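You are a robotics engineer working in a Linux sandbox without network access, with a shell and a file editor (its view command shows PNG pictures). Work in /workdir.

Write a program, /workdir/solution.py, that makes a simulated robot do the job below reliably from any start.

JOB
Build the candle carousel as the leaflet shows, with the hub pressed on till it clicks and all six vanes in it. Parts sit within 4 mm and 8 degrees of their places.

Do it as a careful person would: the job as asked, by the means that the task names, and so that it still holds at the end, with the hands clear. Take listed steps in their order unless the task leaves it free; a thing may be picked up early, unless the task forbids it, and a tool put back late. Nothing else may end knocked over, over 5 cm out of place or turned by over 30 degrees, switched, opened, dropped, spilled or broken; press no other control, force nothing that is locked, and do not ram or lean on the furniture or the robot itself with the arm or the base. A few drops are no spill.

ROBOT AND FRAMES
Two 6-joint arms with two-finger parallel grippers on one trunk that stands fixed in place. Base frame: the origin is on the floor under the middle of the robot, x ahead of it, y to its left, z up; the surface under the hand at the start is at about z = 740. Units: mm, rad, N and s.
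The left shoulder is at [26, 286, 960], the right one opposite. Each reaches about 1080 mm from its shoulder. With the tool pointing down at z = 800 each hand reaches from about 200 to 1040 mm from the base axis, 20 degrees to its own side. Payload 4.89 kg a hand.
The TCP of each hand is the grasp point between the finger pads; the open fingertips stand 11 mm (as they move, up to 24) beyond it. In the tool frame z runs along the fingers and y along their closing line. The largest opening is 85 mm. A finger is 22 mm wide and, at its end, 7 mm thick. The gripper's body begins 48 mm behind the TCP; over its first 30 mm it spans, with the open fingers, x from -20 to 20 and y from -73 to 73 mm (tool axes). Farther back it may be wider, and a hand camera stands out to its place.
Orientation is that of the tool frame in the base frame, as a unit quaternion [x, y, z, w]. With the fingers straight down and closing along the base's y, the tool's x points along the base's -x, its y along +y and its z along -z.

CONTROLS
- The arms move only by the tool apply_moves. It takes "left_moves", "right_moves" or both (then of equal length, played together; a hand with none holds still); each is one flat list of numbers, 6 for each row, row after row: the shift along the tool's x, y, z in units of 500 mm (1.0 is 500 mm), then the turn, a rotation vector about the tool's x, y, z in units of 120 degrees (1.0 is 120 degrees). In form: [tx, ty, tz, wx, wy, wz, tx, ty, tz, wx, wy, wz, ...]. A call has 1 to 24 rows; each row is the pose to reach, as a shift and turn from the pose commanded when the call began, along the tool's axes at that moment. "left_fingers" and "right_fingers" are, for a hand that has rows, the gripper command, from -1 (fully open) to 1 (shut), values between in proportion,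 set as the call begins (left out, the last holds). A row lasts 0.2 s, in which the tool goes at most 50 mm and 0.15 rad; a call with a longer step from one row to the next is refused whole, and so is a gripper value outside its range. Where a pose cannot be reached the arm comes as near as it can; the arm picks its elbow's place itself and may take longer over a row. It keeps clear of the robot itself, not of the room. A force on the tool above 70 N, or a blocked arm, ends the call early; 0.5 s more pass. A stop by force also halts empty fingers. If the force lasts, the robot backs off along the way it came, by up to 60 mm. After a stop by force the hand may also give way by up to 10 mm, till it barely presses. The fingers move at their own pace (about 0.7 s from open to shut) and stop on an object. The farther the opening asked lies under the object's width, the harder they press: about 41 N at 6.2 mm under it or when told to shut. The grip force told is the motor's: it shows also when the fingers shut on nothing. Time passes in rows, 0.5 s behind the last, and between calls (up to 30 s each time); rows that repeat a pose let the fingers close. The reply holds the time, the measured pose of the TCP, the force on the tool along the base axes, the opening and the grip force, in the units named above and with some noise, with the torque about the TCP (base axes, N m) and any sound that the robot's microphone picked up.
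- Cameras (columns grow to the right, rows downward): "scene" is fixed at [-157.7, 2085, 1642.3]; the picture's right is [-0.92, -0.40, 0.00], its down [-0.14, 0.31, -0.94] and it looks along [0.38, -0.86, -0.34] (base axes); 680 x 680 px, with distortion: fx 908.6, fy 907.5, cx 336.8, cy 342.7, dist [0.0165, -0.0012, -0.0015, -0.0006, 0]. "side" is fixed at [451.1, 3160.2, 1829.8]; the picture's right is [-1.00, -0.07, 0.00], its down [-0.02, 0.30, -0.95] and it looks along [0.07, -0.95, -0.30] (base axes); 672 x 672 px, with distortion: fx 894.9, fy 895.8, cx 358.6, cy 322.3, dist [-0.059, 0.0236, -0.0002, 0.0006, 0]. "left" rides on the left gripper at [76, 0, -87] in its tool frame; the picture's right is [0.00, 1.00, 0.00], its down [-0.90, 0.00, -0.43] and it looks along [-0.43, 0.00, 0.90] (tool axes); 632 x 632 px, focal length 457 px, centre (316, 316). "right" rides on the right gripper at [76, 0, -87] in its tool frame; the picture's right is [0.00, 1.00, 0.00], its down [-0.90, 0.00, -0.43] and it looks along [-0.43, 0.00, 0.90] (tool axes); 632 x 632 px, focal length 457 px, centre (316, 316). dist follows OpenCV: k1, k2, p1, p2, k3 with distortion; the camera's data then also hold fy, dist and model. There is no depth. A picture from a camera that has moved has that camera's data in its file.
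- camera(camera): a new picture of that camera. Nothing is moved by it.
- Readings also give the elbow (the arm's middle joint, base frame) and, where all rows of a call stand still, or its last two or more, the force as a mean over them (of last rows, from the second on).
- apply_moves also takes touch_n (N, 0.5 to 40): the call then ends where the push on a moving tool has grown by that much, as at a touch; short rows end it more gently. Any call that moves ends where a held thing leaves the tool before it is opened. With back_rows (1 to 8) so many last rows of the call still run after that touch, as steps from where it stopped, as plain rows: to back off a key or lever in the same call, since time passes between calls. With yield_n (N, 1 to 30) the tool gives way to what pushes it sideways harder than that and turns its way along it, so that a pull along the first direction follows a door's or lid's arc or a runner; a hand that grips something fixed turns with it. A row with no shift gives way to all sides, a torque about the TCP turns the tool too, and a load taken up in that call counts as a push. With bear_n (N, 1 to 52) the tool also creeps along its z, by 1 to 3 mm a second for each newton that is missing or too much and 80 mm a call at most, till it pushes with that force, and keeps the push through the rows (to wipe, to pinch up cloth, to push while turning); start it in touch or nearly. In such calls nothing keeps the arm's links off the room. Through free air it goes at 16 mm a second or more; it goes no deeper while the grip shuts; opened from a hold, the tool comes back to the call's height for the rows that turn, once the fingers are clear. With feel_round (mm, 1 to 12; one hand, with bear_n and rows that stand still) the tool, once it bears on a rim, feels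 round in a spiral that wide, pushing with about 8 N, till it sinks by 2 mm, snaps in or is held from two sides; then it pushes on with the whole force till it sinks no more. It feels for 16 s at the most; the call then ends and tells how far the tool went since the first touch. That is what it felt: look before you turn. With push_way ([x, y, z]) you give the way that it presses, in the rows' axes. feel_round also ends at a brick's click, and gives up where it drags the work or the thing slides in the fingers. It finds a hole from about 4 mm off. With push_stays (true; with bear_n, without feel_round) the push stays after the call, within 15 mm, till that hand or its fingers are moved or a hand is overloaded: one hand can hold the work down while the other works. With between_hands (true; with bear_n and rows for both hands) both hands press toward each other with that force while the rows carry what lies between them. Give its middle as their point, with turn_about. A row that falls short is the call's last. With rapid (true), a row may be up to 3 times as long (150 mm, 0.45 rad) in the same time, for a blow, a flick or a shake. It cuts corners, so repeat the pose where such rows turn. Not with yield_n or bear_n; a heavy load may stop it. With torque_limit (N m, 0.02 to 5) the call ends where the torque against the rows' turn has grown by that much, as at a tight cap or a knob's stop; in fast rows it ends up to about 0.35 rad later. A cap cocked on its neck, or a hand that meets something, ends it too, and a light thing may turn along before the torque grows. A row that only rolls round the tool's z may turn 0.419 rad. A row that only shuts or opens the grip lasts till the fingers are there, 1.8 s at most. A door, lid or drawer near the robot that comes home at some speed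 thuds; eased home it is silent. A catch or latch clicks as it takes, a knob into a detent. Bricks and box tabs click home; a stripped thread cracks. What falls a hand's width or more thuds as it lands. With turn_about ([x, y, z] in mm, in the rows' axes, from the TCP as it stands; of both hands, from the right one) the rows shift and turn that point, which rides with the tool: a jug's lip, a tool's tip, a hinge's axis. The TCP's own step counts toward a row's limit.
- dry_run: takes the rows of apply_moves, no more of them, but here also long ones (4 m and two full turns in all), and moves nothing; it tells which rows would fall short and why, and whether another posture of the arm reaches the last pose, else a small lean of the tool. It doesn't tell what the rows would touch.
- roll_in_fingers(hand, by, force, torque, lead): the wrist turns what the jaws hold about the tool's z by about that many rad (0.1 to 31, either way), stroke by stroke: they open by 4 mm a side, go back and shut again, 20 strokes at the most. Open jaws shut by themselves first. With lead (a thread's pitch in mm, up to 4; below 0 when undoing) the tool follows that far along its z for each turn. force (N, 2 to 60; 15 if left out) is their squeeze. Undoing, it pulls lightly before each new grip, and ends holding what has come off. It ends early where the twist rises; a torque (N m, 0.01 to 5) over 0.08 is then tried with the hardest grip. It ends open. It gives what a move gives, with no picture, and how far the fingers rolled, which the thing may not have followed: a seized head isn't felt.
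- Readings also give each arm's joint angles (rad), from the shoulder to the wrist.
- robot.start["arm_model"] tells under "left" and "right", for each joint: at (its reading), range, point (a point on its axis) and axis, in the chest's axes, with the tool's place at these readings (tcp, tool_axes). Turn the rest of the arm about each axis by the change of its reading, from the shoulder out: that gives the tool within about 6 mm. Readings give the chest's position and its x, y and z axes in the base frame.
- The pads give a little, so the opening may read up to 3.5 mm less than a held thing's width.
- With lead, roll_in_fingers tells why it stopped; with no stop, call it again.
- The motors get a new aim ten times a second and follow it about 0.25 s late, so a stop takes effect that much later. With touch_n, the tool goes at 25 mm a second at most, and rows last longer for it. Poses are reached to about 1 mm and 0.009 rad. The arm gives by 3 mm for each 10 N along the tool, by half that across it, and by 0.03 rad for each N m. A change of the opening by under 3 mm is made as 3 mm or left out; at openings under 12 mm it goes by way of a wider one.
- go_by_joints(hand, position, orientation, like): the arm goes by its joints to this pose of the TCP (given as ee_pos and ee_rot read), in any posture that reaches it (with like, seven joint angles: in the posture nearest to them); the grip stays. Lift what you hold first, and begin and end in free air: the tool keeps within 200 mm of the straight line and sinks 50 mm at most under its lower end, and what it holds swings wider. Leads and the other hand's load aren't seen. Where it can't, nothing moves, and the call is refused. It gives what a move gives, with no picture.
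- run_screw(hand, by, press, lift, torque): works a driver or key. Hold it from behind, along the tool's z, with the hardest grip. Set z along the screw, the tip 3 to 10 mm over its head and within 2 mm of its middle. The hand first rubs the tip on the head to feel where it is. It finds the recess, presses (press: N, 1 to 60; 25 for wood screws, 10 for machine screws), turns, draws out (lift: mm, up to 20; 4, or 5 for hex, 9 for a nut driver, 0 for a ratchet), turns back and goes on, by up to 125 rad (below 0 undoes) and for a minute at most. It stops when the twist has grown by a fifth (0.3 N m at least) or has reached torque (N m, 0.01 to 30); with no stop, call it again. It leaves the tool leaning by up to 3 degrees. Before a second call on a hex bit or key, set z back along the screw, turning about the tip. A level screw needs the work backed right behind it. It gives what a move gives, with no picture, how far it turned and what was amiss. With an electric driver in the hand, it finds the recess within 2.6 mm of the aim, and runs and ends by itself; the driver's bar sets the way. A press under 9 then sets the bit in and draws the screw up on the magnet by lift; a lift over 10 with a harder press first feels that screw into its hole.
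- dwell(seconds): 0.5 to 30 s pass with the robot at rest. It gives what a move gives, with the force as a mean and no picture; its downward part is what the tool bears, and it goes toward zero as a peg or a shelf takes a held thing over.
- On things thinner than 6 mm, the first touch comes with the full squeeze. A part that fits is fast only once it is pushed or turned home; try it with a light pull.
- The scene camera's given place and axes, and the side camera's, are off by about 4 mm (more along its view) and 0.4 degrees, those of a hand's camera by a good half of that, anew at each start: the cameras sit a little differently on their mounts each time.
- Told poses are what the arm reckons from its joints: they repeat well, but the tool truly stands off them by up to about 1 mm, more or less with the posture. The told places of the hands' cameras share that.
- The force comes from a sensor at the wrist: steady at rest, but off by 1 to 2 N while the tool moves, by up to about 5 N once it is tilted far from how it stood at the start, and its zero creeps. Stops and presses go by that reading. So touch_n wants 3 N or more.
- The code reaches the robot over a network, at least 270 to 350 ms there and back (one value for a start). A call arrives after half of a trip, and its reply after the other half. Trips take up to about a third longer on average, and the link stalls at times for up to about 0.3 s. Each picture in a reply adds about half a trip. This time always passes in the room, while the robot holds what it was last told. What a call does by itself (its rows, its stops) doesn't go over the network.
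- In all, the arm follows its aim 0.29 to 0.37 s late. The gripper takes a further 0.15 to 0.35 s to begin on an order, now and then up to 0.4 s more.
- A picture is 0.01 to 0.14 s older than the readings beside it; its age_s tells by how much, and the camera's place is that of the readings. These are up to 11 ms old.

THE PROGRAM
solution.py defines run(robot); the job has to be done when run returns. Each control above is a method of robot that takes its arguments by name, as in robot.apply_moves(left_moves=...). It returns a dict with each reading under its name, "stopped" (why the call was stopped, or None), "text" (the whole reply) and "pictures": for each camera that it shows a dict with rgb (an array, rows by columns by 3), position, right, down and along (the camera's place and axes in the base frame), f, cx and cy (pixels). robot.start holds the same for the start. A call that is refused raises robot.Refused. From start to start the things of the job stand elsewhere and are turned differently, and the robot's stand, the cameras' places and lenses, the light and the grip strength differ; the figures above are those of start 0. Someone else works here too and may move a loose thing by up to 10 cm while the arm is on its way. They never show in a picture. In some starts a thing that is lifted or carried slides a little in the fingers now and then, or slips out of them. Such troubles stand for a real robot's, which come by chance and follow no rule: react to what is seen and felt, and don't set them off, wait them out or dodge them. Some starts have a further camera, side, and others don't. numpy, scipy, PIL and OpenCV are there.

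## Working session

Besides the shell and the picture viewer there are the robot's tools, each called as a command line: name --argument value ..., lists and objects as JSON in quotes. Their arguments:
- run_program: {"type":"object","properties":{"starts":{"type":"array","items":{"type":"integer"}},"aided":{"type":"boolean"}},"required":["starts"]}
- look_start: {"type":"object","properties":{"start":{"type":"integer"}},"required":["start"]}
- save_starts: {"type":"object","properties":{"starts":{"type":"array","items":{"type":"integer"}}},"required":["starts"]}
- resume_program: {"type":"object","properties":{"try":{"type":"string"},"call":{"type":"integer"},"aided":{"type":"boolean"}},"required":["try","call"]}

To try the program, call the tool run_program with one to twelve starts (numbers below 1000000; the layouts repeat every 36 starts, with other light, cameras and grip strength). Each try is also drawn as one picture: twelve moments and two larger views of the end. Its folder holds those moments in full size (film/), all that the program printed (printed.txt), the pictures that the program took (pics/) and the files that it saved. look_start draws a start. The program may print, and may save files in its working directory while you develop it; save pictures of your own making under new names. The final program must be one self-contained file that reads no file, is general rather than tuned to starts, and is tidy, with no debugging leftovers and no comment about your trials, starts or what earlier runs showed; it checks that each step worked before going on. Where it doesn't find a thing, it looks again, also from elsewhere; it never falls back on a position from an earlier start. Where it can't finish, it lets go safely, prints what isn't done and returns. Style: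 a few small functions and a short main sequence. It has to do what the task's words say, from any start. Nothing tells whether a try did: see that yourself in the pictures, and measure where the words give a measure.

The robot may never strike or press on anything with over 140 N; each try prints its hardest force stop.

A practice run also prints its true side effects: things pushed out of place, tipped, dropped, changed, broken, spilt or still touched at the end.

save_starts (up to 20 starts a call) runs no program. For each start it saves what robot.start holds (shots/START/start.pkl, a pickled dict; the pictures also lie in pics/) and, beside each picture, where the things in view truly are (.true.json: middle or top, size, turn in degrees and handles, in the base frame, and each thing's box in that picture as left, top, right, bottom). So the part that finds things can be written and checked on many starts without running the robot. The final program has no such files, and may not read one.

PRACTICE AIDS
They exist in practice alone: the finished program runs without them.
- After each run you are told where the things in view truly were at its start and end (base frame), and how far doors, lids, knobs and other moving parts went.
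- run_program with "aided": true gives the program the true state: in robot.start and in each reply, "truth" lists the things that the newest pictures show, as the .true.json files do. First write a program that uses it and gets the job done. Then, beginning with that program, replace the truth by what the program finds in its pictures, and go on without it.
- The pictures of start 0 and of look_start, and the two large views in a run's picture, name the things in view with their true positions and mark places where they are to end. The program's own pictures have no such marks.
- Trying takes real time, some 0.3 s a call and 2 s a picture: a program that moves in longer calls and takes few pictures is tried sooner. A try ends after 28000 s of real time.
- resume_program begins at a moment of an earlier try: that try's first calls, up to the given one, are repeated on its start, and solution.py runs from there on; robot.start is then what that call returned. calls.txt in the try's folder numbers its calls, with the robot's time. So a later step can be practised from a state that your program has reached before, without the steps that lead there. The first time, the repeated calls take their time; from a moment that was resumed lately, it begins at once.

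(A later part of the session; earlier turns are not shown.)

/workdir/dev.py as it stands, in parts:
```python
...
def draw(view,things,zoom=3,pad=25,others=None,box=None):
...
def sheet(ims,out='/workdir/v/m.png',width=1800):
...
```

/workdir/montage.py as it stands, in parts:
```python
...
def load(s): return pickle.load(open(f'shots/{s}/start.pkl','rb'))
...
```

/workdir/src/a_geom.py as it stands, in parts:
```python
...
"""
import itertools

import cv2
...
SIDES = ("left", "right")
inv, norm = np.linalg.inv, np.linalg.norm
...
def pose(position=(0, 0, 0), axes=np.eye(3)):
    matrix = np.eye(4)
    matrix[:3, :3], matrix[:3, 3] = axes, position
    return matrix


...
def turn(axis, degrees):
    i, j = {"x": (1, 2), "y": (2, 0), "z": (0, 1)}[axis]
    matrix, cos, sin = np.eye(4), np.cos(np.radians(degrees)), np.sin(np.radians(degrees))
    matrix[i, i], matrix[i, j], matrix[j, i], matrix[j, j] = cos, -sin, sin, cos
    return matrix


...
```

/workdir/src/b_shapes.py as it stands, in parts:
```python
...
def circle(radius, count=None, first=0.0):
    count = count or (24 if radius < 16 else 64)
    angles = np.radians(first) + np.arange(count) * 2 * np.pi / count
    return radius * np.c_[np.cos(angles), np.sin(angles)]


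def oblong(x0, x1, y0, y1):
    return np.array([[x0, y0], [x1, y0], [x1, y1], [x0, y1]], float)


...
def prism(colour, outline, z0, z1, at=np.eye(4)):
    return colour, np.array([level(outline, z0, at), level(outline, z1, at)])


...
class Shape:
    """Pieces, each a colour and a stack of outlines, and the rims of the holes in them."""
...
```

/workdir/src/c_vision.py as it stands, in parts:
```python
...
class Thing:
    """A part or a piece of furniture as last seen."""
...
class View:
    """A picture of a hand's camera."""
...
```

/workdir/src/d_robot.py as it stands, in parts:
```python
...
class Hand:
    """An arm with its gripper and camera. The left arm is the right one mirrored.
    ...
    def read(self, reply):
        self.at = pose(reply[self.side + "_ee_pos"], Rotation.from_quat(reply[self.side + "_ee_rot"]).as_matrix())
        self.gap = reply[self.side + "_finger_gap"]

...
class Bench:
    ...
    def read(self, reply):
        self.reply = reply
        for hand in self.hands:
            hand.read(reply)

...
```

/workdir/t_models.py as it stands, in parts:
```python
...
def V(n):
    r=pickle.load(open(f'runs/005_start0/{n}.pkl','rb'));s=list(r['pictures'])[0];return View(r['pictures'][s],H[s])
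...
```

run_program --starts '[0,1,2,3,4,5,6,7,8,9,10,11]'

```text
start 0: the program ran to its end; ended at 23 s after 18 calls; force stops 0; side effects: none; picture: runs/007_start0/film.png
truly, at the start (base frame, mm): carousel base middle [753.0, 7.0, 762.0], turned -106.0 degrees; carousel turntable middle [553.0, -218.0, 820.0], turned -154.0 degrees; wooden tree middle [582.0, -64.0, 772.0], turned -87.0 degrees; wooden tree middle [737.0, -420.0, 772.0], turned 161.0 degrees; wooden snowman middle [882.0, -416.0, 772.0], turned -96.0 degrees; turned post middle [899.0, -189.0, 819.0], turned -117.0 degrees; red candle middle [849.0, -163.0, 780.0], turned -117.0 degrees; turned post middle [873.0, -238.0, 819.0], turned -117.0 degrees; red candle middle [824.0, -212.0, 780.0], turned -117.0 degrees; turned post middle [848.0, -287.0, 819.0], turned -117.0 degrees; red candle middle [799.0, -261.0, 780.0], turned -117.0 degrees; turned post middle [823.0, -335.0, 819.0], turned -117.0 degrees; red candle middle [773.0, -310.0, 780.0], turned -117.0 degrees; cross yoke middle [776.0, 308.0, 746.0], turned -58.0 degrees; fan vane middle [527.0, 515.0, 751.0], turned -104.0 degrees; fan vane middle [618.0, 360.0, 765.0], turned 1.0 degrees
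truly, at the end (base frame, mm): carousel base middle [753.0, 7.0, 762.0], turned -106.0 degrees; carousel turntable middle [553.0, -218.0, 820.0], turned -154.0 degrees; wooden tree middle [582.0, -64.0, 772.0], turned -87.0 degrees; wooden tree middle [737.0, -420.0, 772.0], turned 161.0 degrees; wooden snowman middle [882.0, -416.0, 772.0], turned -96.0 degrees; turned post middle [899.0, -189.0, 819.0], turned -117.0 degrees; red candle middle [849.0, -163.0, 780.0], turned -117.0 degrees; turned post middle [873.0, -238.0, 819.0], turned -117.0 degrees; red candle middle [824.0, -212.0, 780.0], turned -117.0 degrees; turned post middle [848.0, -287.0, 819.0], turned -117.0 degrees; red candle middle [799.0, -261.0, 780.0], turned -117.0 degrees; turned post middle [823.0, -335.0, 819.0], turned -117.0 degrees; red candle middle [773.0, -310.0, 780.0], turned -117.0 degrees; cross yoke middle [776.0, 308.0, 746.0], turned -58.0 degrees; fan vane middle [527.0, 515.0, 751.0], turned -104.0 degrees; fan vane middle [618.0, 360.0, 765.0], turned 1.0 degrees
real 89

start 1: the program ran to its end; ended at 22 s after 18 calls; force stops 0; side effects: none; picture: runs/007_start1/film.png
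truly, at the start (base frame, mm): carousel base middle [817.0, -23.0, 762.0], turned 169.0 degrees; carousel turntable middle [717.0, -259.0, 820.0], turned 95.0 degrees; wooden tree middle [834.0, -195.0, 772.0], turned -61.0 degrees; wooden tree middle [693.0, -369.0, 772.0], turned 75.0 degrees; wooden snowman middle [674.0, -425.0, 772.0], turned 30.0 degrees; turned post middle [890.0, -292.0, 819.0], turned -95.0 degrees; red candle middle [834.0, -287.0, 780.0], turned -95.0 degrees; turned post middle [885.0, -347.0, 819.0], turned -95.0 degrees; red candle middle [829.0, -342.0, 780.0], turned -95.0 degrees; turned post middle [879.0, -402.0, 819.0], turned -95.0 degrees; red candle middle [824.0, -396.0, 780.0], turned -95.0 degrees; turned post middle [874.0, -456.0, 819.0], turned -95.0 degrees; red candle middle [818.0, -451.0, 780.0], turned -95.0 degrees; cross yoke middle [838.0, 265.0, 746.0], turned -2.0 degrees; fan vane middle [669.0, 345.0, 765.0], turned 0.0 degrees; fan vane middle [687.0, 475.0, 751.0], turned 53.0 degrees
truly, at the end (base frame, mm): carousel base middle [817.0, -23.0, 762.0], turned 169.0 degrees; carousel turntable middle [717.0, -259.0, 820.0], turned 95.0 degrees; wooden tree middle [834.0, -195.0, 772.0], turned -61.0 degrees; wooden tree middle [693.0, -369.0, 772.0], turned 75.0 degrees; wooden snowman middle [674.0, -425.0, 772.0], turned 30.0 degrees; turned post middle [890.0, -292.0, 819.0], turned -95.0 degrees; red candle middle [834.0, -287.0, 780.0], turned -95.0 degrees; turned post middle [885.0, -347.0, 819.0], turned -95.0 degrees; red candle middle [829.0, -342.0, 780.0], turned -95.0 degrees; turned post middle [879.0, -402.0, 819.0], turned -95.0 degrees; red candle middle [824.0, -396.0, 780.0],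 turned -95.0 degrees; turned post middle [874.0, -456.0, 819.0], turned -95.0 degrees; red candle middle [818.0, -451.0, 780.0], turned -95.0 degrees; cross yoke middle [838.0, 265.0, 746.0], turned -2.0 degrees; fan vane middle [669.0, 345.0, 765.0], turned 0.0 degrees; fan vane middle [687.0, 475.0, 751.0], turned 53.0 degrees
real 86

start 2: the program ran to its end; ended at 24 s after 18 calls; force stops 0; side effects: none; picture: runs/007_start2/film.png
truly, at the start (base frame, mm): carousel base middle [751.0, 22.0, 762.0], turned -89.0 degrees; carousel turntable middle [625.0, -228.0, 835.0], turned 118.0 degrees; wooden tree middle [690.0, -455.0, 772.0], turned 9.0 degrees; wooden tree middle [683.0, -352.0, 772.0], turned 1.0 degrees; wooden snowman middle [581.0, -105.0, 772.0], turned 0.0 degrees; turned post middle [903.0, -157.0, 819.0], turned -101.0 degrees; red candle middle [848.0, -147.0, 780.0], turned -101.0 degrees; turned post middle [893.0, -211.0, 819.0], turned -101.0 degrees; red candle middle [838.0, -201.0, 780.0], turned -101.0 degrees; turned post middle [883.0, -265.0, 819.0], turned -101.0 degrees; red candle middle [828.0, -255.0, 780.0], turned -101.0 degrees; turned post middle [872.0, -319.0, 819.0], turned -101.0 degrees; red candle middle [817.0, -309.0, 780.0], turned -101.0 degrees; cross yoke middle [773.0, 283.0, 746.0], turned -72.0 degrees; fan vane middle [636.0, 432.0, 765.0], turned -3.0 degrees; fan vane middle [634.0, 386.0, 765.0], turned -3.0 degrees
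truly, at the end (base frame, mm): carousel base middle [751.0, 22.0, 762.0], turned -89.0 degrees; carousel turntable middle [625.0, -228.0, 835.0], turned 118.0 degrees; wooden tree middle [690.0, -455.0, 772.0], turned 9.0 degrees; wooden tree middle [683.0, -352.0, 772.0], turned 1.0 degrees; wooden snowman middle [581.0, -105.0, 772.0], turned 0.0 degrees; turned post middle [903.0, -157.0, 819.0], turned -101.0 degrees; red candle middle [848.0, -147.0, 780.0], turned -101.0 degrees; turned post middle [893.0, -211.0, 819.0], turned -101.0 degrees; red candle middle [838.0, -201.0, 780.0], turned -101.0 degrees; turned post middle [883.0, -265.0, 819.0], turned -101.0 degrees; red candle middle [828.0, -255.0, 780.0], turned -101.0 degrees; turned post middle [872.0, -319.0, 819.0], turned -101.0 degrees; red candle middle [817.0, -309.0, 780.0], turned -101.0 degrees; cross yoke middle [773.0, 283.0, 746.0], turned -72.0 degrees; fan vane middle [636.0, 432.0, 765.0], turned -3.0 degrees; fan vane middle [634.0, 386.0, 765.0], turned -3.0 degrees
real 99

start 3: the program ran to its end; ended at 23 s after 18 calls; force stops 0; side effects: none; picture: runs/007_start3/film.png
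truly, at the start (base frame, mm): carousel base middle [689.0, 22.0, 762.0], turned -88.0 degrees; carousel turntable middle [456.0, -34.0, 827.0], turned -145.0 degrees; wooden tree middle [492.0, -345.0, 772.0], turned -65.0 degrees; wooden tree middle [559.0, -360.0, 772.0], turned -124.0 degrees; wooden snowman middle [557.0, -264.0, 772.0], turned -128.0 degrees; turned post middle [717.0, -169.0, 819.0], turned -72.0 degrees; red candle middle [663.0, -186.0, 780.0], turned -72.0 degrees; turned post middle [733.0, -221.0, 819.0], turned -72.0 degrees; red candle middle [680.0, -238.0, 780.0], turned -72.0 degrees; turned post middle [750.0, -274.0, 819.0], turned -72.0 degrees; red candle middle [696.0, -291.0, 780.0], turned -72.0 degrees; turned post middle [766.0, -326.0, 819.0], turned -72.0 degrees; red candle middle [713.0, -343.0, 780.0], turned -72.0 degrees; cross yoke middle [695.0, 280.0, 746.0], turned -45.0 degrees; fan vane middle [697.0, 552.0, 751.0], turned -42.0 degrees; fan vane middle [512.0, 555.0, 751.0], turned 53.0 degrees
truly, at the end (base frame, mm): carousel base middle [689.0, 22.0, 762.0], turned -88.0 degrees; carousel turntable middle [456.0, -34.0, 827.0], turned -145.0 degrees; wooden tree middle [492.0, -345.0, 772.0], turned -65.0 degrees; wooden tree middle [559.0, -360.0, 772.0], turned -124.0 degrees; wooden snowman middle [557.0, -264.0, 772.0], turned -128.0 degrees; turned post middle [717.0, -169.0, 819.0], turned -72.0 degrees; red candle middle [663.0, -186.0, 780.0], turned -72.0 degrees; turned post middle [733.0, -221.0, 819.0], turned -72.0 degrees; red candle middle [680.0, -238.0, 780.0], turned -72.0 degrees; turned post middle [750.0, -274.0, 819.0], turned -72.0 degrees; red candle middle [696.0, -291.0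, 780.0], turned -72.0 degrees; turned post middle [766.0, -326.0, 819.0], turned -72.0 degrees; red candle middle [713.0, -343.0, 780.0], turned -72.0 degrees; cross yoke middle [695.0, 280.0, 746.0], turned -45.0 degrees; fan vane middle [697.0, 552.0, 751.0], turned -42.0 degrees; fan vane middle [512.0, 555.0, 751.0], turned 53.0 degrees
real 87

start 4: the program ran to its end; ended at 23 s after 18 calls; force stops 0; side effects: none; picture: runs/007_start4/film.png
truly, at the start (base frame, mm): carousel base middle [770.0, 113.0, 762.0], turned -91.0 degrees; carousel turntable middle [575.0, -148.0, 835.0], turned -128.0 degrees; wooden tree middle [609.0, -338.0, 772.0], turned 129.0 degrees; wooden tree middle [830.0, -31.0, 772.0], turned -51.0 degrees; wooden snowman middle [694.0, -28.0, 772.0], turned 154.0 degrees; turned post middle [752.0, -123.0, 819.0], turned -71.0 degrees; red candle middle [699.0, -142.0, 780.0], turned -71.0 degrees; turned post middle [770.0, -175.0, 819.0], turned -71.0 degrees; red candle middle [717.0, -193.0, 780.0], turned -71.0 degrees; turned post middle [788.0, -227.0, 819.0], turned -71.0 degrees; red candle middle [736.0, -245.0, 780.0], turned -71.0 degrees; turned post middle [807.0, -279.0, 819.0], turned -71.0 degrees; red candle middle [754.0, -297.0, 780.0], turned -71.0 degrees; cross yoke middle [810.0, 376.0, 746.0], turned 174.0 degrees; fan vane middle [619.0, 495.0, 765.0], turned 0.0 degrees; fan vane middle [619.0, 449.0, 765.0], turned 0.0 degrees
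truly, at the end (base frame, mm): carousel base middle [770.0, 113.0, 762.0], turned -91.0 degrees; carousel turntable middle [575.0, -148.0, 835.0], turned -128.0 degrees; wooden tree middle [609.0, -338.0, 772.0], turned 129.0 degrees; wooden tree middle [830.0, -31.0, 772.0], turned -51.0 degrees; wooden snowman middle [694.0, -28.0, 772.0], turned 154.0 degrees; turned post middle [752.0, -123.0, 819.0], turned -71.0 degrees; red candle middle [699.0, -142.0, 780.0], turned -71.0 degrees; turned post middle [770.0, -175.0, 819.0], turned -71.0 degrees; red candle middle [717.0, -193.0, 780.0], turned -71.0 degrees; turned post middle [788.0, -227.0, 819.0], turned -71.0 degrees; red candle middle [736.0, -245.0, 780.0], turned -71.0 degrees; turned post middle [807.0, -279.0, 819.0], turned -71.0 degrees; red candle middle [754.0, -297.0, 780.0], turned -71.0 degrees; cross yoke middle [810.0, 376.0, 746.0], turned 174.0 degrees; fan vane middle [619.0, 495.0, 765.0], turned 0.0 degrees; fan vane middle [619.0, 449.0, 765.0], turned 0.0 degrees
real 97

start 5: the program ran to its end; ended at 22 s after 18 calls; force stops 0; side effects: none; picture: runs/007_start5/film.png
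truly, at the start (base frame, mm): carousel base middle [700.0, 40.0, 762.0], turned -90.0 degrees; carousel turntable middle [574.0, -174.0, 835.0], turned 90.0 degrees; wooden tree middle [685.0, -377.0, 772.0], turned 98.0 degrees; wooden tree middle [871.0, -340.0, 772.0], turned -69.0 degrees; wooden snowman middle [579.0, -311.0, 772.0], turned 33.0 degrees; turned post middle [800.0, -196.0, 819.0], turned -88.0 degrees; red candle middle [744.0, -197.0, 780.0], turned -88.0 degrees; turned post middle [802.0, -251.0, 819.0], turned -88.0 degrees; red candle middle [746.0, -252.0, 780.0], turned -88.0 degrees; turned post middle [804.0, -306.0, 819.0], turned -88.0 degrees; red candle middle [748.0, -307.0, 780.0], turned -88.0 degrees; turned post middle [805.0, -360.0, 819.0], turned -88.0 degrees; red candle middle [749.0, -362.0, 780.0], turned -88.0 degrees; cross yoke middle [750.0, 287.0, 746.0], turned -50.0 degrees; fan vane middle [615.0, 466.0, 753.0], turned 172.0 degrees; fan vane middle [608.0, 391.0, 765.0], turned -6.0 degrees
truly, at the end (base frame, mm): carousel base middle [700.0, 40.0, 762.0], turned -90.0 degrees; carousel turntable middle [574.0, -174.0, 835.0], turned 90.0 degrees; wooden tree middle [685.0, -377.0, 772.0], turned 98.0 degrees; wooden tree middle [871.0, -340.0, 772.0], turned -69.0 degrees; wooden snowman middle [579.0, -311.0, 772.0], turned 33.0 degrees; turned post middle [800.0, -196.0, 819.0], turned -88.0 degrees; red candle middle [744.0, -197.0, 780.0], turned -88.0 degrees; turned post middle [802.0, -251.0, 819.0], turned -88.0 degrees; red candle middle [746.0, -252.0, 780.0], turned -88.0 degrees; turned post middle [804.0, -306.0, 819.0], turned -88.0 degrees; red candle middle [748.0, -307.0, 780.0],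 turned -88.0 degrees; turned post middle [805.0, -360.0, 819.0], turned -88.0 degrees; red candle middle [749.0, -362.0, 780.0], turned -88.0 degrees; cross yoke middle [750.0, 287.0, 746.0], turned -50.0 degrees; fan vane middle [615.0, 466.0, 753.0], turned 172.0 degrees; fan vane middle [608.0, 391.0, 765.0], turned -6.0 degrees
real 86

start 6: the program ran to its end; ended at 24 s after 18 calls; force stops 0; side effects: none; picture: runs/007_start6/film.png
truly, at the start (base frame, mm): carousel base middle [688.0, -89.0, 762.0], turned -113.0 degrees; carousel turntable middle [464.0, -149.0, 827.0], turned -78.0 degrees; wooden tree middle [591.0, -304.0, 772.0], turned 59.0 degrees; wooden tree middle [663.0, -529.0, 772.0], turned -53.0 degrees; wooden snowman middle [491.0, -459.0, 772.0], turned -28.0 degrees; turned post middle [744.0, -290.0, 819.0], turned -90.0 degrees; red candle middle [688.0, -290.0, 780.0], turned -90.0 degrees; turned post middle [744.0, -345.0, 819.0], turned -90.0 degrees; red candle middle [688.0, -345.0, 780.0], turned -90.0 degrees; turned post middle [744.0, -400.0, 819.0], turned -90.0 degrees; red candle middle [688.0, -400.0, 780.0], turned -90.0 degrees; turned post middle [744.0, -455.0, 819.0], turned -90.0 degrees; red candle middle [688.0, -455.0, 780.0], turned -90.0 degrees; cross yoke middle [714.0, 188.0, 746.0], turned 18.0 degrees; fan vane middle [586.0, 424.0, 751.0], turned -10.0 degrees; fan vane middle [416.0, 357.0, 751.0], turned 53.0 degrees
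truly, at the end (base frame, mm): carousel base middle [688.0, -89.0, 762.0], turned -113.0 degrees; carousel turntable middle [464.0, -149.0, 827.0], turned -78.0 degrees; wooden tree middle [591.0, -304.0, 772.0], turned 59.0 degrees; wooden tree middle [663.0, -529.0, 772.0], turned -53.0 degrees; wooden snowman middle [491.0, -459.0, 772.0], turned -28.0 degrees; turned post middle [744.0, -290.0, 819.0], turned -90.0 degrees; red candle middle [688.0, -290.0, 780.0], turned -90.0 degrees; turned post middle [744.0, -345.0, 819.0], turned -90.0 degrees; red candle middle [688.0, -345.0, 780.0], turned -90.0 degrees; turned post middle [744.0, -400.0, 819.0], turned -90.0 degrees; red candle middle [688.0, -400.0, 780.0], turned -90.0 degrees; turned post middle [744.0, -455.0, 819.0], turned -90.0 degrees; red candle middle [688.0, -455.0, 780.0], turned -90.0 degrees; cross yoke middle [714.0, 188.0, 746.0], turned 18.0 degrees; fan vane middle [586.0, 424.0, 751.0], turned -10.0 degrees; fan vane middle [416.0, 357.0, 751.0], turned 53.0 degrees
real 97

start 7: the program ran to its end; ended at 23 s after 18 calls; force stops 0; side effects: none; picture: runs/007_start7/film.png
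truly, at the start (base frame, mm): carousel base middle [654.0, -130.0, 762.0], turned 176.0 degrees; carousel turntable middle [498.0, -365.0, 835.0], turned -73.0 degrees; wooden tree middle [817.0, -278.0, 772.0], turned -28.0 degrees; wooden tree middle [453.0, -173.0, 772.0], turned 85.0 degrees; wooden snowman middle [707.0, -556.0, 772.0], turned -4.0 degrees; turned post middle [676.0, -313.0, 819.0], turned -90.0 degrees; red candle middle [620.0, -313.0, 780.0], turned -90.0 degrees; turned post middle [676.0, -368.0, 819.0], turned -90.0 degrees; red candle middle [620.0, -368.0, 780.0], turned -90.0 degrees; turned post middle [676.0, -423.0, 819.0], turned -90.0 degrees; red candle middle [620.0, -423.0, 780.0], turned -90.0 degrees; turned post middle [676.0, -478.0, 819.0], turned -90.0 degrees; red candle middle [620.0, -478.0, 780.0], turned -90.0 degrees; cross yoke middle [701.0, 122.0, 746.0], turned -68.0 degrees; fan vane middle [611.0, 376.0, 751.0], turned -1.0 degrees; fan vane middle [527.0, 252.0, 765.0], turned -1.0 degrees
truly, at the end (base frame, mm): carousel base middle [654.0, -130.0, 762.0], turned 176.0 degrees; carousel turntable middle [498.0, -365.0, 835.0], turned -73.0 degrees; wooden tree middle [817.0, -278.0, 772.0], turned -28.0 degrees; wooden tree middle [453.0, -173.0, 772.0], turned 85.0 degrees; wooden snowman middle [707.0, -556.0, 772.0], turned -4.0 degrees; turned post middle [676.0, -313.0, 819.0], turned -90.0 degrees; red candle middle [620.0, -313.0, 780.0], turned -90.0 degrees; turned post middle [676.0, -368.0, 819.0], turned -90.0 degrees; red candle middle [620.0, -368.0, 780.0], turned -90.0 degrees; turned post middle [676.0, -423.0, 819.0], turned -90.0 degrees; red candle middle [620.0, -423.0, 780.0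], turned -90.0 degrees; turned post middle [676.0, -478.0, 819.0], turned -90.0 degrees; red candle middle [620.0, -478.0, 780.0], turned -90.0 degrees; cross yoke middle [701.0, 122.0, 746.0], turned -68.0 degrees; fan vane middle [611.0, 376.0, 751.0], turned -1.0 degrees; fan vane middle [527.0, 252.0, 765.0], turned -1.0 degrees
real 89

start 8: the program ran to its end; ended at 23 s after 18 calls; force stops 0; side effects: none; picture: runs/007_start8/film.png
truly, at the start (base frame, mm): carousel base middle [763.0, 98.0, 762.0], turned -70.0 degrees; carousel turntable middle [532.0, -143.0, 820.0], turned -165.0 degrees; wooden tree middle [708.0, -86.0, 772.0], turned 49.0 degrees; wooden tree middle [889.0, -249.0, 772.0], turned 128.0 degrees; wooden snowman middle [702.0, -177.0, 772.0], turned 6.0 degrees; turned post middle [818.0, -117.0, 819.0], turned -90.0 degrees; red candle middle [762.0, -118.0, 780.0], turned -90.0 degrees; turned post middle [818.0, -173.0, 819.0], turned -90.0 degrees; red candle middle [762.0, -173.0, 780.0], turned -90.0 degrees; turned post middle [818.0, -228.0, 819.0], turned -90.0 degrees; red candle middle [762.0, -228.0, 780.0], turned -90.0 degrees; turned post middle [818.0, -283.0, 819.0], turned -90.0 degrees; red candle middle [762.0, -283.0, 780.0], turned -90.0 degrees; cross yoke middle [908.0, 413.0, 746.0], turned -4.0 degrees; fan vane middle [612.0, 632.0, 751.0], turned 160.0 degrees; fan vane middle [625.0, 463.0, 765.0], turned 0.0 degrees
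truly, at the end (base frame, mm): carousel base middle [763.0, 98.0, 762.0], turned -70.0 degrees; carousel turntable middle [532.0, -143.0, 820.0], turned -165.0 degrees; wooden tree middle [708.0, -86.0, 772.0], turned 49.0 degrees; wooden tree middle [889.0, -249.0, 772.0], turned 128.0 degrees; wooden snowman middle [702.0, -177.0, 772.0], turned 6.0 degrees; turned post middle [818.0, -117.0, 819.0], turned -90.0 degrees; red candle middle [762.0, -118.0, 780.0], turned -90.0 degrees; turned post middle [818.0, -173.0, 819.0], turned -90.0 degrees; red candle middle [762.0, -173.0, 780.0], turned -90.0 degrees; turned post middle [818.0, -228.0, 819.0], turned -90.0 degrees; red candle middle [762.0, -228.0, 780.0], turned -90.0 degrees; turned post middle [818.0, -283.0, 819.0], turned -90.0 degrees; red candle middle [762.0, -283.0, 780.0], turned -90.0 degrees; cross yoke middle [908.0, 413.0, 746.0], turned -4.0 degrees; fan vane middle [612.0, 632.0, 751.0], turned 160.0 degrees; fan vane middle [625.0, 463.0, 765.0], turned 0.0 degrees
real 91

start 9: the program ran to its end; ended at 22 s after 18 calls; force stops 0; side effects: none; picture: runs/007_start9/film.png
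truly, at the start (base frame, mm): carousel base middle [509.0, 71.0, 762.0], turned 84.0 degrees; carousel turntable middle [431.0, -122.0, 820.0], turned -170.0 degrees; wooden tree middle [809.0, -219.0, 772.0], turned -15.0 degrees; wooden tree middle [491.0, -424.0, 772.0], turned 111.0 degrees; wooden snowman middle [609.0, -141.0, 772.0], turned -34.0 degrees; turned post middle [726.0, -165.0, 819.0], turned -88.0 degrees; red candle middle [670.0, -167.0, 780.0], turned -88.0 degrees; turned post middle [728.0, -220.0, 819.0], turned -88.0 degrees; red candle middle [672.0, -222.0, 780.0], turned -88.0 degrees; turned post middle [730.0, -275.0, 819.0], turned -88.0 degrees; red candle middle [674.0, -277.0, 780.0], turned -88.0 degrees; turned post middle [732.0, -330.0, 819.0], turned -88.0 degrees; red candle middle [676.0, -332.0, 780.0], turned -88.0 degrees; cross yoke middle [817.0, 325.0, 746.0], turned -174.0 degrees; fan vane middle [645.0, 428.0, 751.0], turned 25.0 degrees; fan vane middle [420.0, 366.0, 751.0], turned -110.0 degrees
truly, at the end (base frame, mm): carousel base middle [509.0, 71.0, 762.0], turned 84.0 degrees; carousel turntable middle [431.0, -122.0, 820.0], turned -170.0 degrees; wooden tree middle [809.0, -219.0, 772.0], turned -15.0 degrees; wooden tree middle [491.0, -424.0, 772.0], turned 111.0 degrees; wooden snowman middle [609.0, -141.0, 772.0], turned -34.0 degrees; turned post middle [726.0, -165.0, 819.0], turned -88.0 degrees; red candle middle [670.0, -167.0, 780.0], turned -88.0 degrees; turned post middle [728.0, -220.0, 819.0], turned -88.0 degrees; red candle middle [672.0, -222.0, 780.0], turned -88.0 degrees; turned post middle [730.0, -275.0, 819.0], turned -88.0 degrees; red candle middle [674.0, -277.0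, 780.0], turned -88.0 degrees; turned post middle [732.0, -330.0, 819.0], turned -88.0 degrees; red candle middle [676.0, -332.0, 780.0], turned -88.0 degrees; cross yoke middle [817.0, 325.0, 746.0], turned -174.0 degrees; fan vane middle [645.0, 428.0, 751.0], turned 25.0 degrees; fan vane middle [420.0, 366.0, 751.0], turned -110.0 degrees
real 84

start 10: the program ran to its end; ended at 23 s after 18 calls; force stops 0; side effects: none; picture: runs/007_start10/film.png
truly, at the start (base frame, mm): carousel base middle [885.0, 30.0, 762.0], turned 89.0 degrees; carousel turntable middle [621.0, -210.0, 820.0], turned 15.0 degrees; wooden tree middle [639.0, -13.0, 772.0], turned 176.0 degrees; wooden tree middle [733.0, -9.0, 772.0], turned 63.0 degrees; wooden snowman middle [812.0, -356.0, 772.0], turned -87.0 degrees; turned post middle [913.0, -124.0, 819.0], turned -92.0 degrees; red candle middle [857.0, -122.0, 780.0], turned -92.0 degrees; turned post middle [911.0, -179.0, 819.0], turned -92.0 degrees; red candle middle [855.0, -177.0, 780.0], turned -92.0 degrees; turned post middle [909.0, -234.0, 819.0], turned -92.0 degrees; red candle middle [853.0, -232.0, 780.0], turned -92.0 degrees; turned post middle [906.0, -289.0, 819.0], turned -92.0 degrees; red candle middle [850.0, -287.0, 780.0], turned -92.0 degrees; cross yoke middle [845.0, 281.0, 746.0], turned -53.0 degrees; fan vane middle [854.0, 518.0, 751.0], turned -35.0 degrees; fan vane middle [689.0, 343.0, 765.0], turned -4.0 degrees
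truly, at the end (base frame, mm): carousel base middle [885.0, 30.0, 762.0], turned 89.0 degrees; carousel turntable middle [621.0, -210.0, 820.0], turned 15.0 degrees; wooden tree middle [639.0, -13.0, 772.0], turned 176.0 degrees; wooden tree middle [733.0, -9.0, 772.0], turned 63.0 degrees; wooden snowman middle [812.0, -356.0, 772.0], turned -87.0 degrees; turned post middle [913.0, -124.0, 819.0], turned -92.0 degrees; red candle middle [857.0, -122.0, 780.0], turned -92.0 degrees; turned post middle [911.0, -179.0, 819.0], turned -92.0 degrees; red candle middle [855.0, -177.0, 780.0], turned -92.0 degrees; turned post middle [909.0, -234.0, 819.0], turned -92.0 degrees; red candle middle [853.0, -232.0, 780.0], turned -92.0 degrees; turned post middle [906.0, -289.0, 819.0], turned -92.0 degrees; red candle middle [850.0, -287.0, 780.0], turned -92.0 degrees; cross yoke middle [845.0, 281.0, 746.0], turned -53.0 degrees; fan vane middle [854.0, 518.0, 751.0], turned -35.0 degrees; fan vane middle [689.0, 343.0, 765.0], turned -4.0 degrees
real 95

start 11: the program ran to its end; ended at 23 s after 18 calls; force stops 0; side effects: none; picture: runs/007_start11/film.png
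truly, at the start (base frame, mm): carousel base middle [704.0, 20.0, 762.0], turned -178.0 degrees; carousel turntable middle [552.0, -228.0, 820.0], turned -64.0 degrees; wooden tree middle [510.0, -324.0, 772.0], turned 125.0 degrees; wooden tree middle [718.0, -439.0, 772.0], turned 170.0 degrees; wooden snowman middle [600.0, -351.0, 772.0], turned 88.0 degrees; turned post middle [720.0, -155.0, 819.0], turned -82.0 degrees; red candle middle [664.0, -163.0, 780.0], turned -82.0 degrees; turned post middle [727.0, -210.0, 819.0], turned -82.0 degrees; red candle middle [672.0, -217.0, 780.0], turned -82.0 degrees; turned post middle [735.0, -264.0, 819.0], turned -82.0 degrees; red candle middle [679.0, -272.0, 780.0], turned -82.0 degrees; turned post middle [742.0, -319.0, 819.0], turned -82.0 degrees; red candle middle [687.0, -326.0, 780.0], turned -82.0 degrees; cross yoke middle [694.0, 273.0, 746.0], turned -34.0 degrees; fan vane middle [560.0, 521.0, 751.0], turned -93.0 degrees; fan vane middle [699.0, 455.0, 751.0], turned -35.0 degrees
truly, at the end (base frame, mm): carousel base middle [704.0, 20.0, 762.0], turned -178.0 degrees; carousel turntable middle [552.0, -228.0, 820.0], turned -64.0 degrees; wooden tree middle [510.0, -324.0, 772.0], turned 125.0 degrees; wooden tree middle [718.0, -439.0, 772.0], turned 170.0 degrees; wooden snowman middle [600.0, -351.0, 772.0], turned 88.0 degrees; turned post middle [720.0, -155.0, 819.0], turned -82.0 degrees; red candle middle [664.0, -163.0, 780.0], turned -82.0 degrees; turned post middle [727.0, -210.0, 819.0], turned -82.0 degrees; red candle middle [672.0, -217.0, 780.0], turned -82.0 degrees; turned post middle [735.0, -264.0, 819.0], turned -82.0 degrees; red candle middle [679.0, -272.0,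 780.0], turned -82.0 degrees; turned post middle [742.0, -319.0, 819.0], turned -82.0 degrees; red candle middle [687.0, -326.0, 780.0], turned -82.0 degrees; cross yoke middle [694.0, 273.0, 746.0], turned -34.0 degrees; fan vane middle [560.0, 521.0, 751.0], turned -93.0 degrees; fan vane middle [699.0, 455.0, 751.0], turned -35.0 degrees
real 90
```

```bash
cd /workdir; python3 - <<'E'
from dev import *
r=pickle.load(open('runs/007_start9/survey.pkl','rb'))
sheet([cv2.resize(p['rgb'],(440,440),interpolation=cv2.INTER_AREA) for s,p,g,a in r])
E
```

```text
(no output)
```

View /workdir/v/m.png

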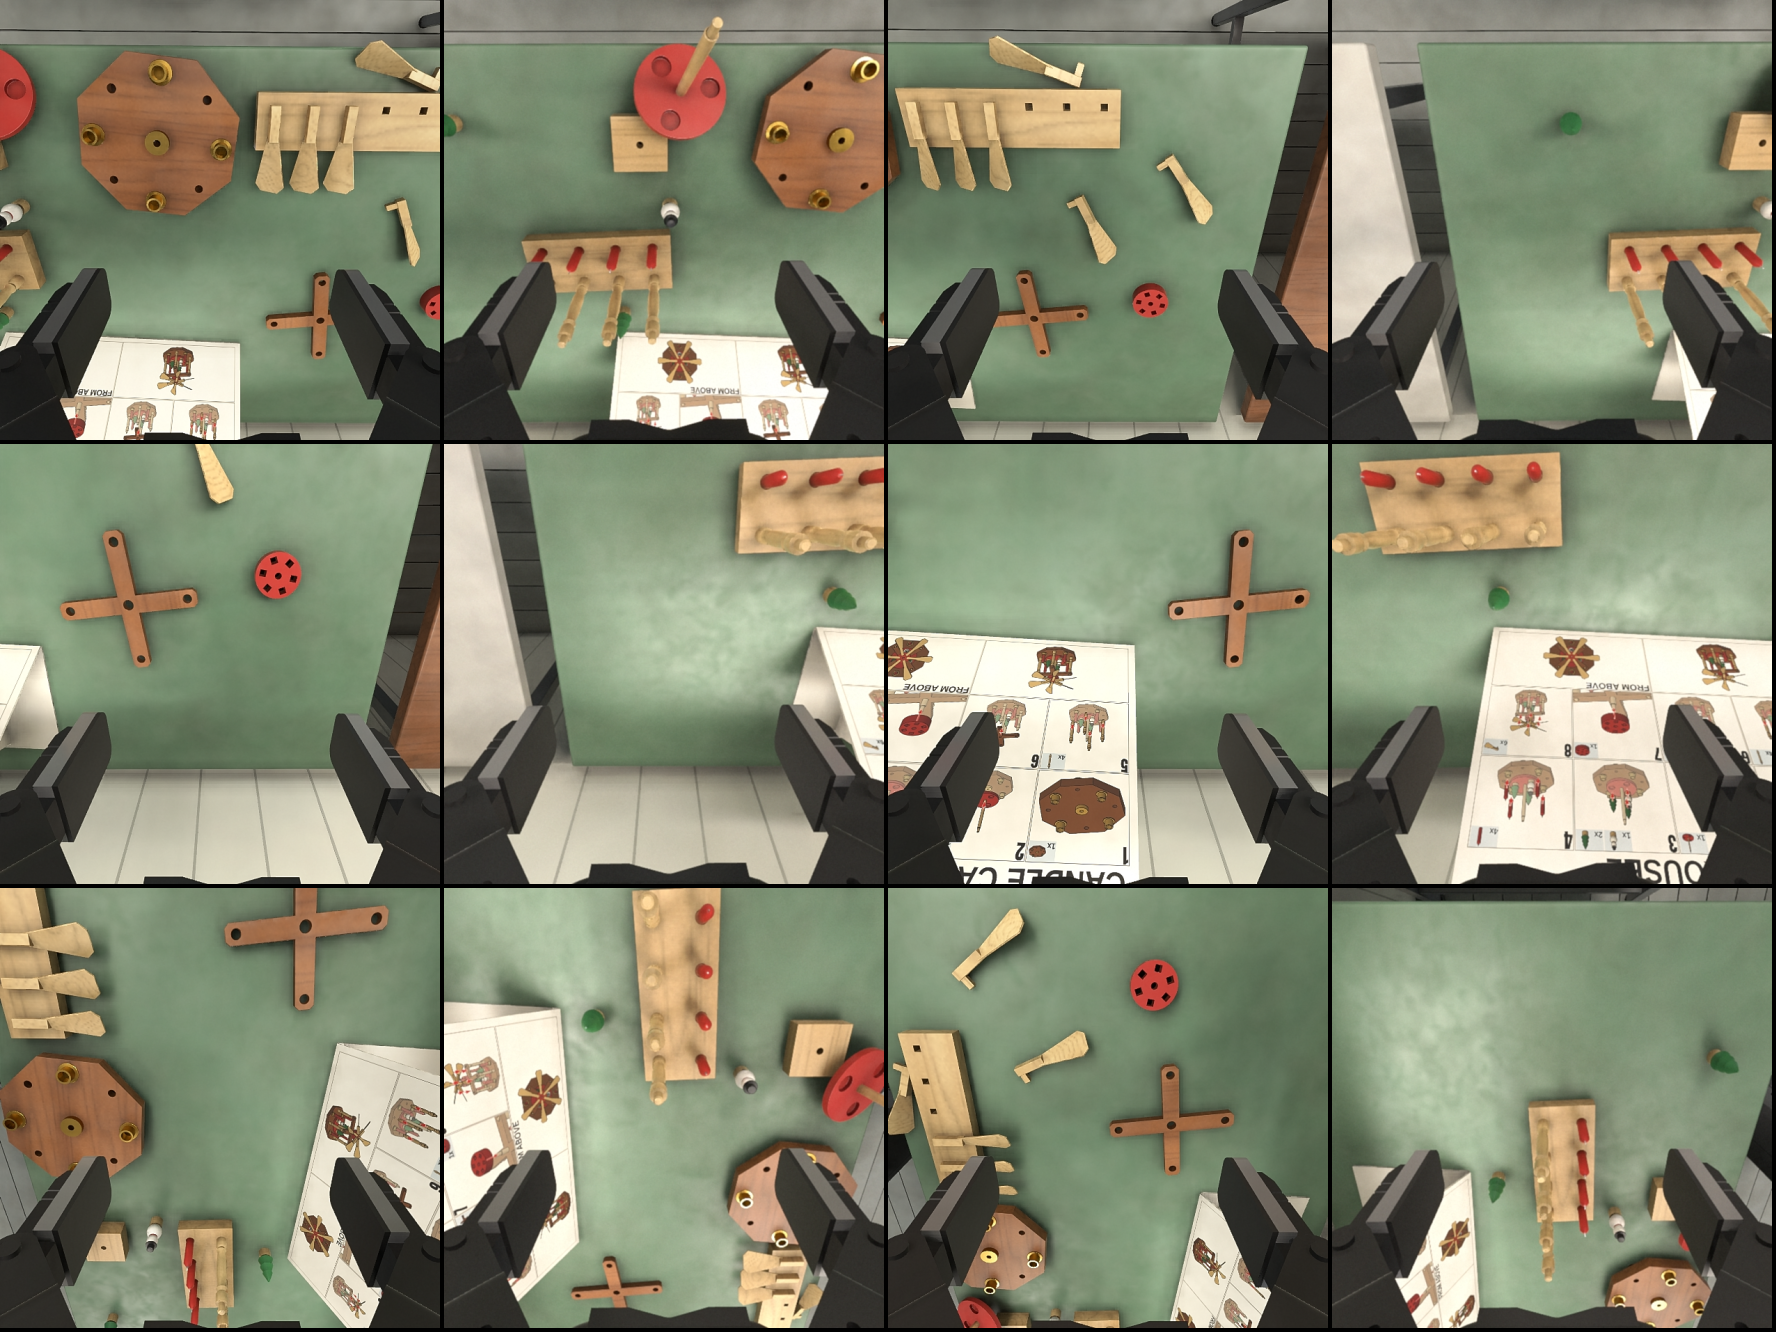

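```bash
cd /workdir; python3 - <<'E'
s=open('src/a_geom.py').read()
s=s.replace("import itertools\n","import functools\nimport itertools\n")
open('src/a_geom.py','w').write(s)
s=open('src/b_shapes.py').read().rstrip()
s+='''

ACROSS = pose(axes=np.roll(np.eye(3), 1, axis=0))


def fingertip(gap):
    """How far the fingertips stand beyond the tool's point."""
    return np.sqrt(57.15 ** 2 - (gap / 2 - 5.3) ** 2) - 32.75


@functools.cache
def gripper(gap):
    """The fingers and the palm in the tool's frame."""
    y, z = gap / 2, fingertip(gap)
    back = [(y + 7, z - 37), (y + 14.5, z - 37), (y + 14.5, z - 7), (y + 7, z - 7)]
    links = [(10, -92), (65, -92), (65 + y / 4, -70), (y + 32, z - 44), (y + 18, z - 29), (y + 1, z - 37), (10, -48)]
    finger = [(oblong(y, y + 7, z - 37, z), 11), (back, 9), (links, 19)]
    return Shape([prism("black", oblong(-40, 40, -100, -47), -20, 20, ACROSS)]
                 + [prism("black", edge, -half, half, turn("z", yaw) @ ACROSS) for edge, half in finger for yaw in (0, 180)],
                 spacing=6.0)


HOUSING = Shape([prism("black", circle(42, 8), -250, -99), prism("black", oblong(-57, -20, -19, 19), -120, -81),
                 prism("black", [(-82, 68), (-93, 100), (-116, 92), (-128, 30), (-114, 30)], -17, 17,
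                       pose(axes=np.roll(np.eye(3), 2, axis=0)))], spacing=8.0)


'''
open('src/b_shapes.py','w').write(s)
E
cat >> dev.py <<'E'
import json
NAMES={'carousel base':'base','carousel turntable':'turntable','wooden tree':'tree','wooden snowman':'snowman','turned post':'post','red candle':'candle','cross yoke':'yoke','fan vane':'vane'}
def truth(s):
    T=[]
    for f in sorted(glob.glob(f'/workdir/shots/{s%36}/pics/*.true.json')):
        for t in json.load(open(f))['things']:
            if not any(t['centre']==u['centre'] for u in T): T.append(t)
    for t in T: t['kind']=NAMES.get(t['name'],t['name'])
    return T
def survey_views(s):
    r=pickle.load(open(sorted(glob.glob(f'/workdir/runs/00[789]_start{s}/survey.pkl'))[-1],'rb'))
    H={n:Hand(n) for n in SIDES};V=[]
    for n,p,g,a in r:
        H[n].gap=g;H[n].at=a;V.append(View(p,H[n]))
    return list(H.values()),V
E
python3 - <<'E'
from dev import *
from t_models import V
t0=time.time();g=gripper(85);print(time.time()-t0,len(g.skin),HOUSING.points.min(0),HOUSING.points.max(0))
ims=[]
for n,gap in (('hand85',85),('hand20',20),('handside85',85)):
    l=pickle.load(open(f'runs/005_start0/{n}.pkl','rb'))['last'];T=pose(l['right_ee_pos'],Rotation.from_quat(l['right_ee_rot']).as_matrix())
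    ims.append(draw(V(n),[Thing('h',T,gripper(gap)),Thing('h',T,HOUSING)],1.6,box=(130,40,480,440)))
for n,gap in (('self85',85),('self20',20)):
    v=V(n);ims.append(draw(v,[Thing('h',v.told@inv(MOUNT),gripper(gap))],1.3,box=(0,330,632,632)))
sheet(ims)
E
```

```text
0.03088855743408203 826 [ -57.  -42. -250.] [100.  42. -81.]
```

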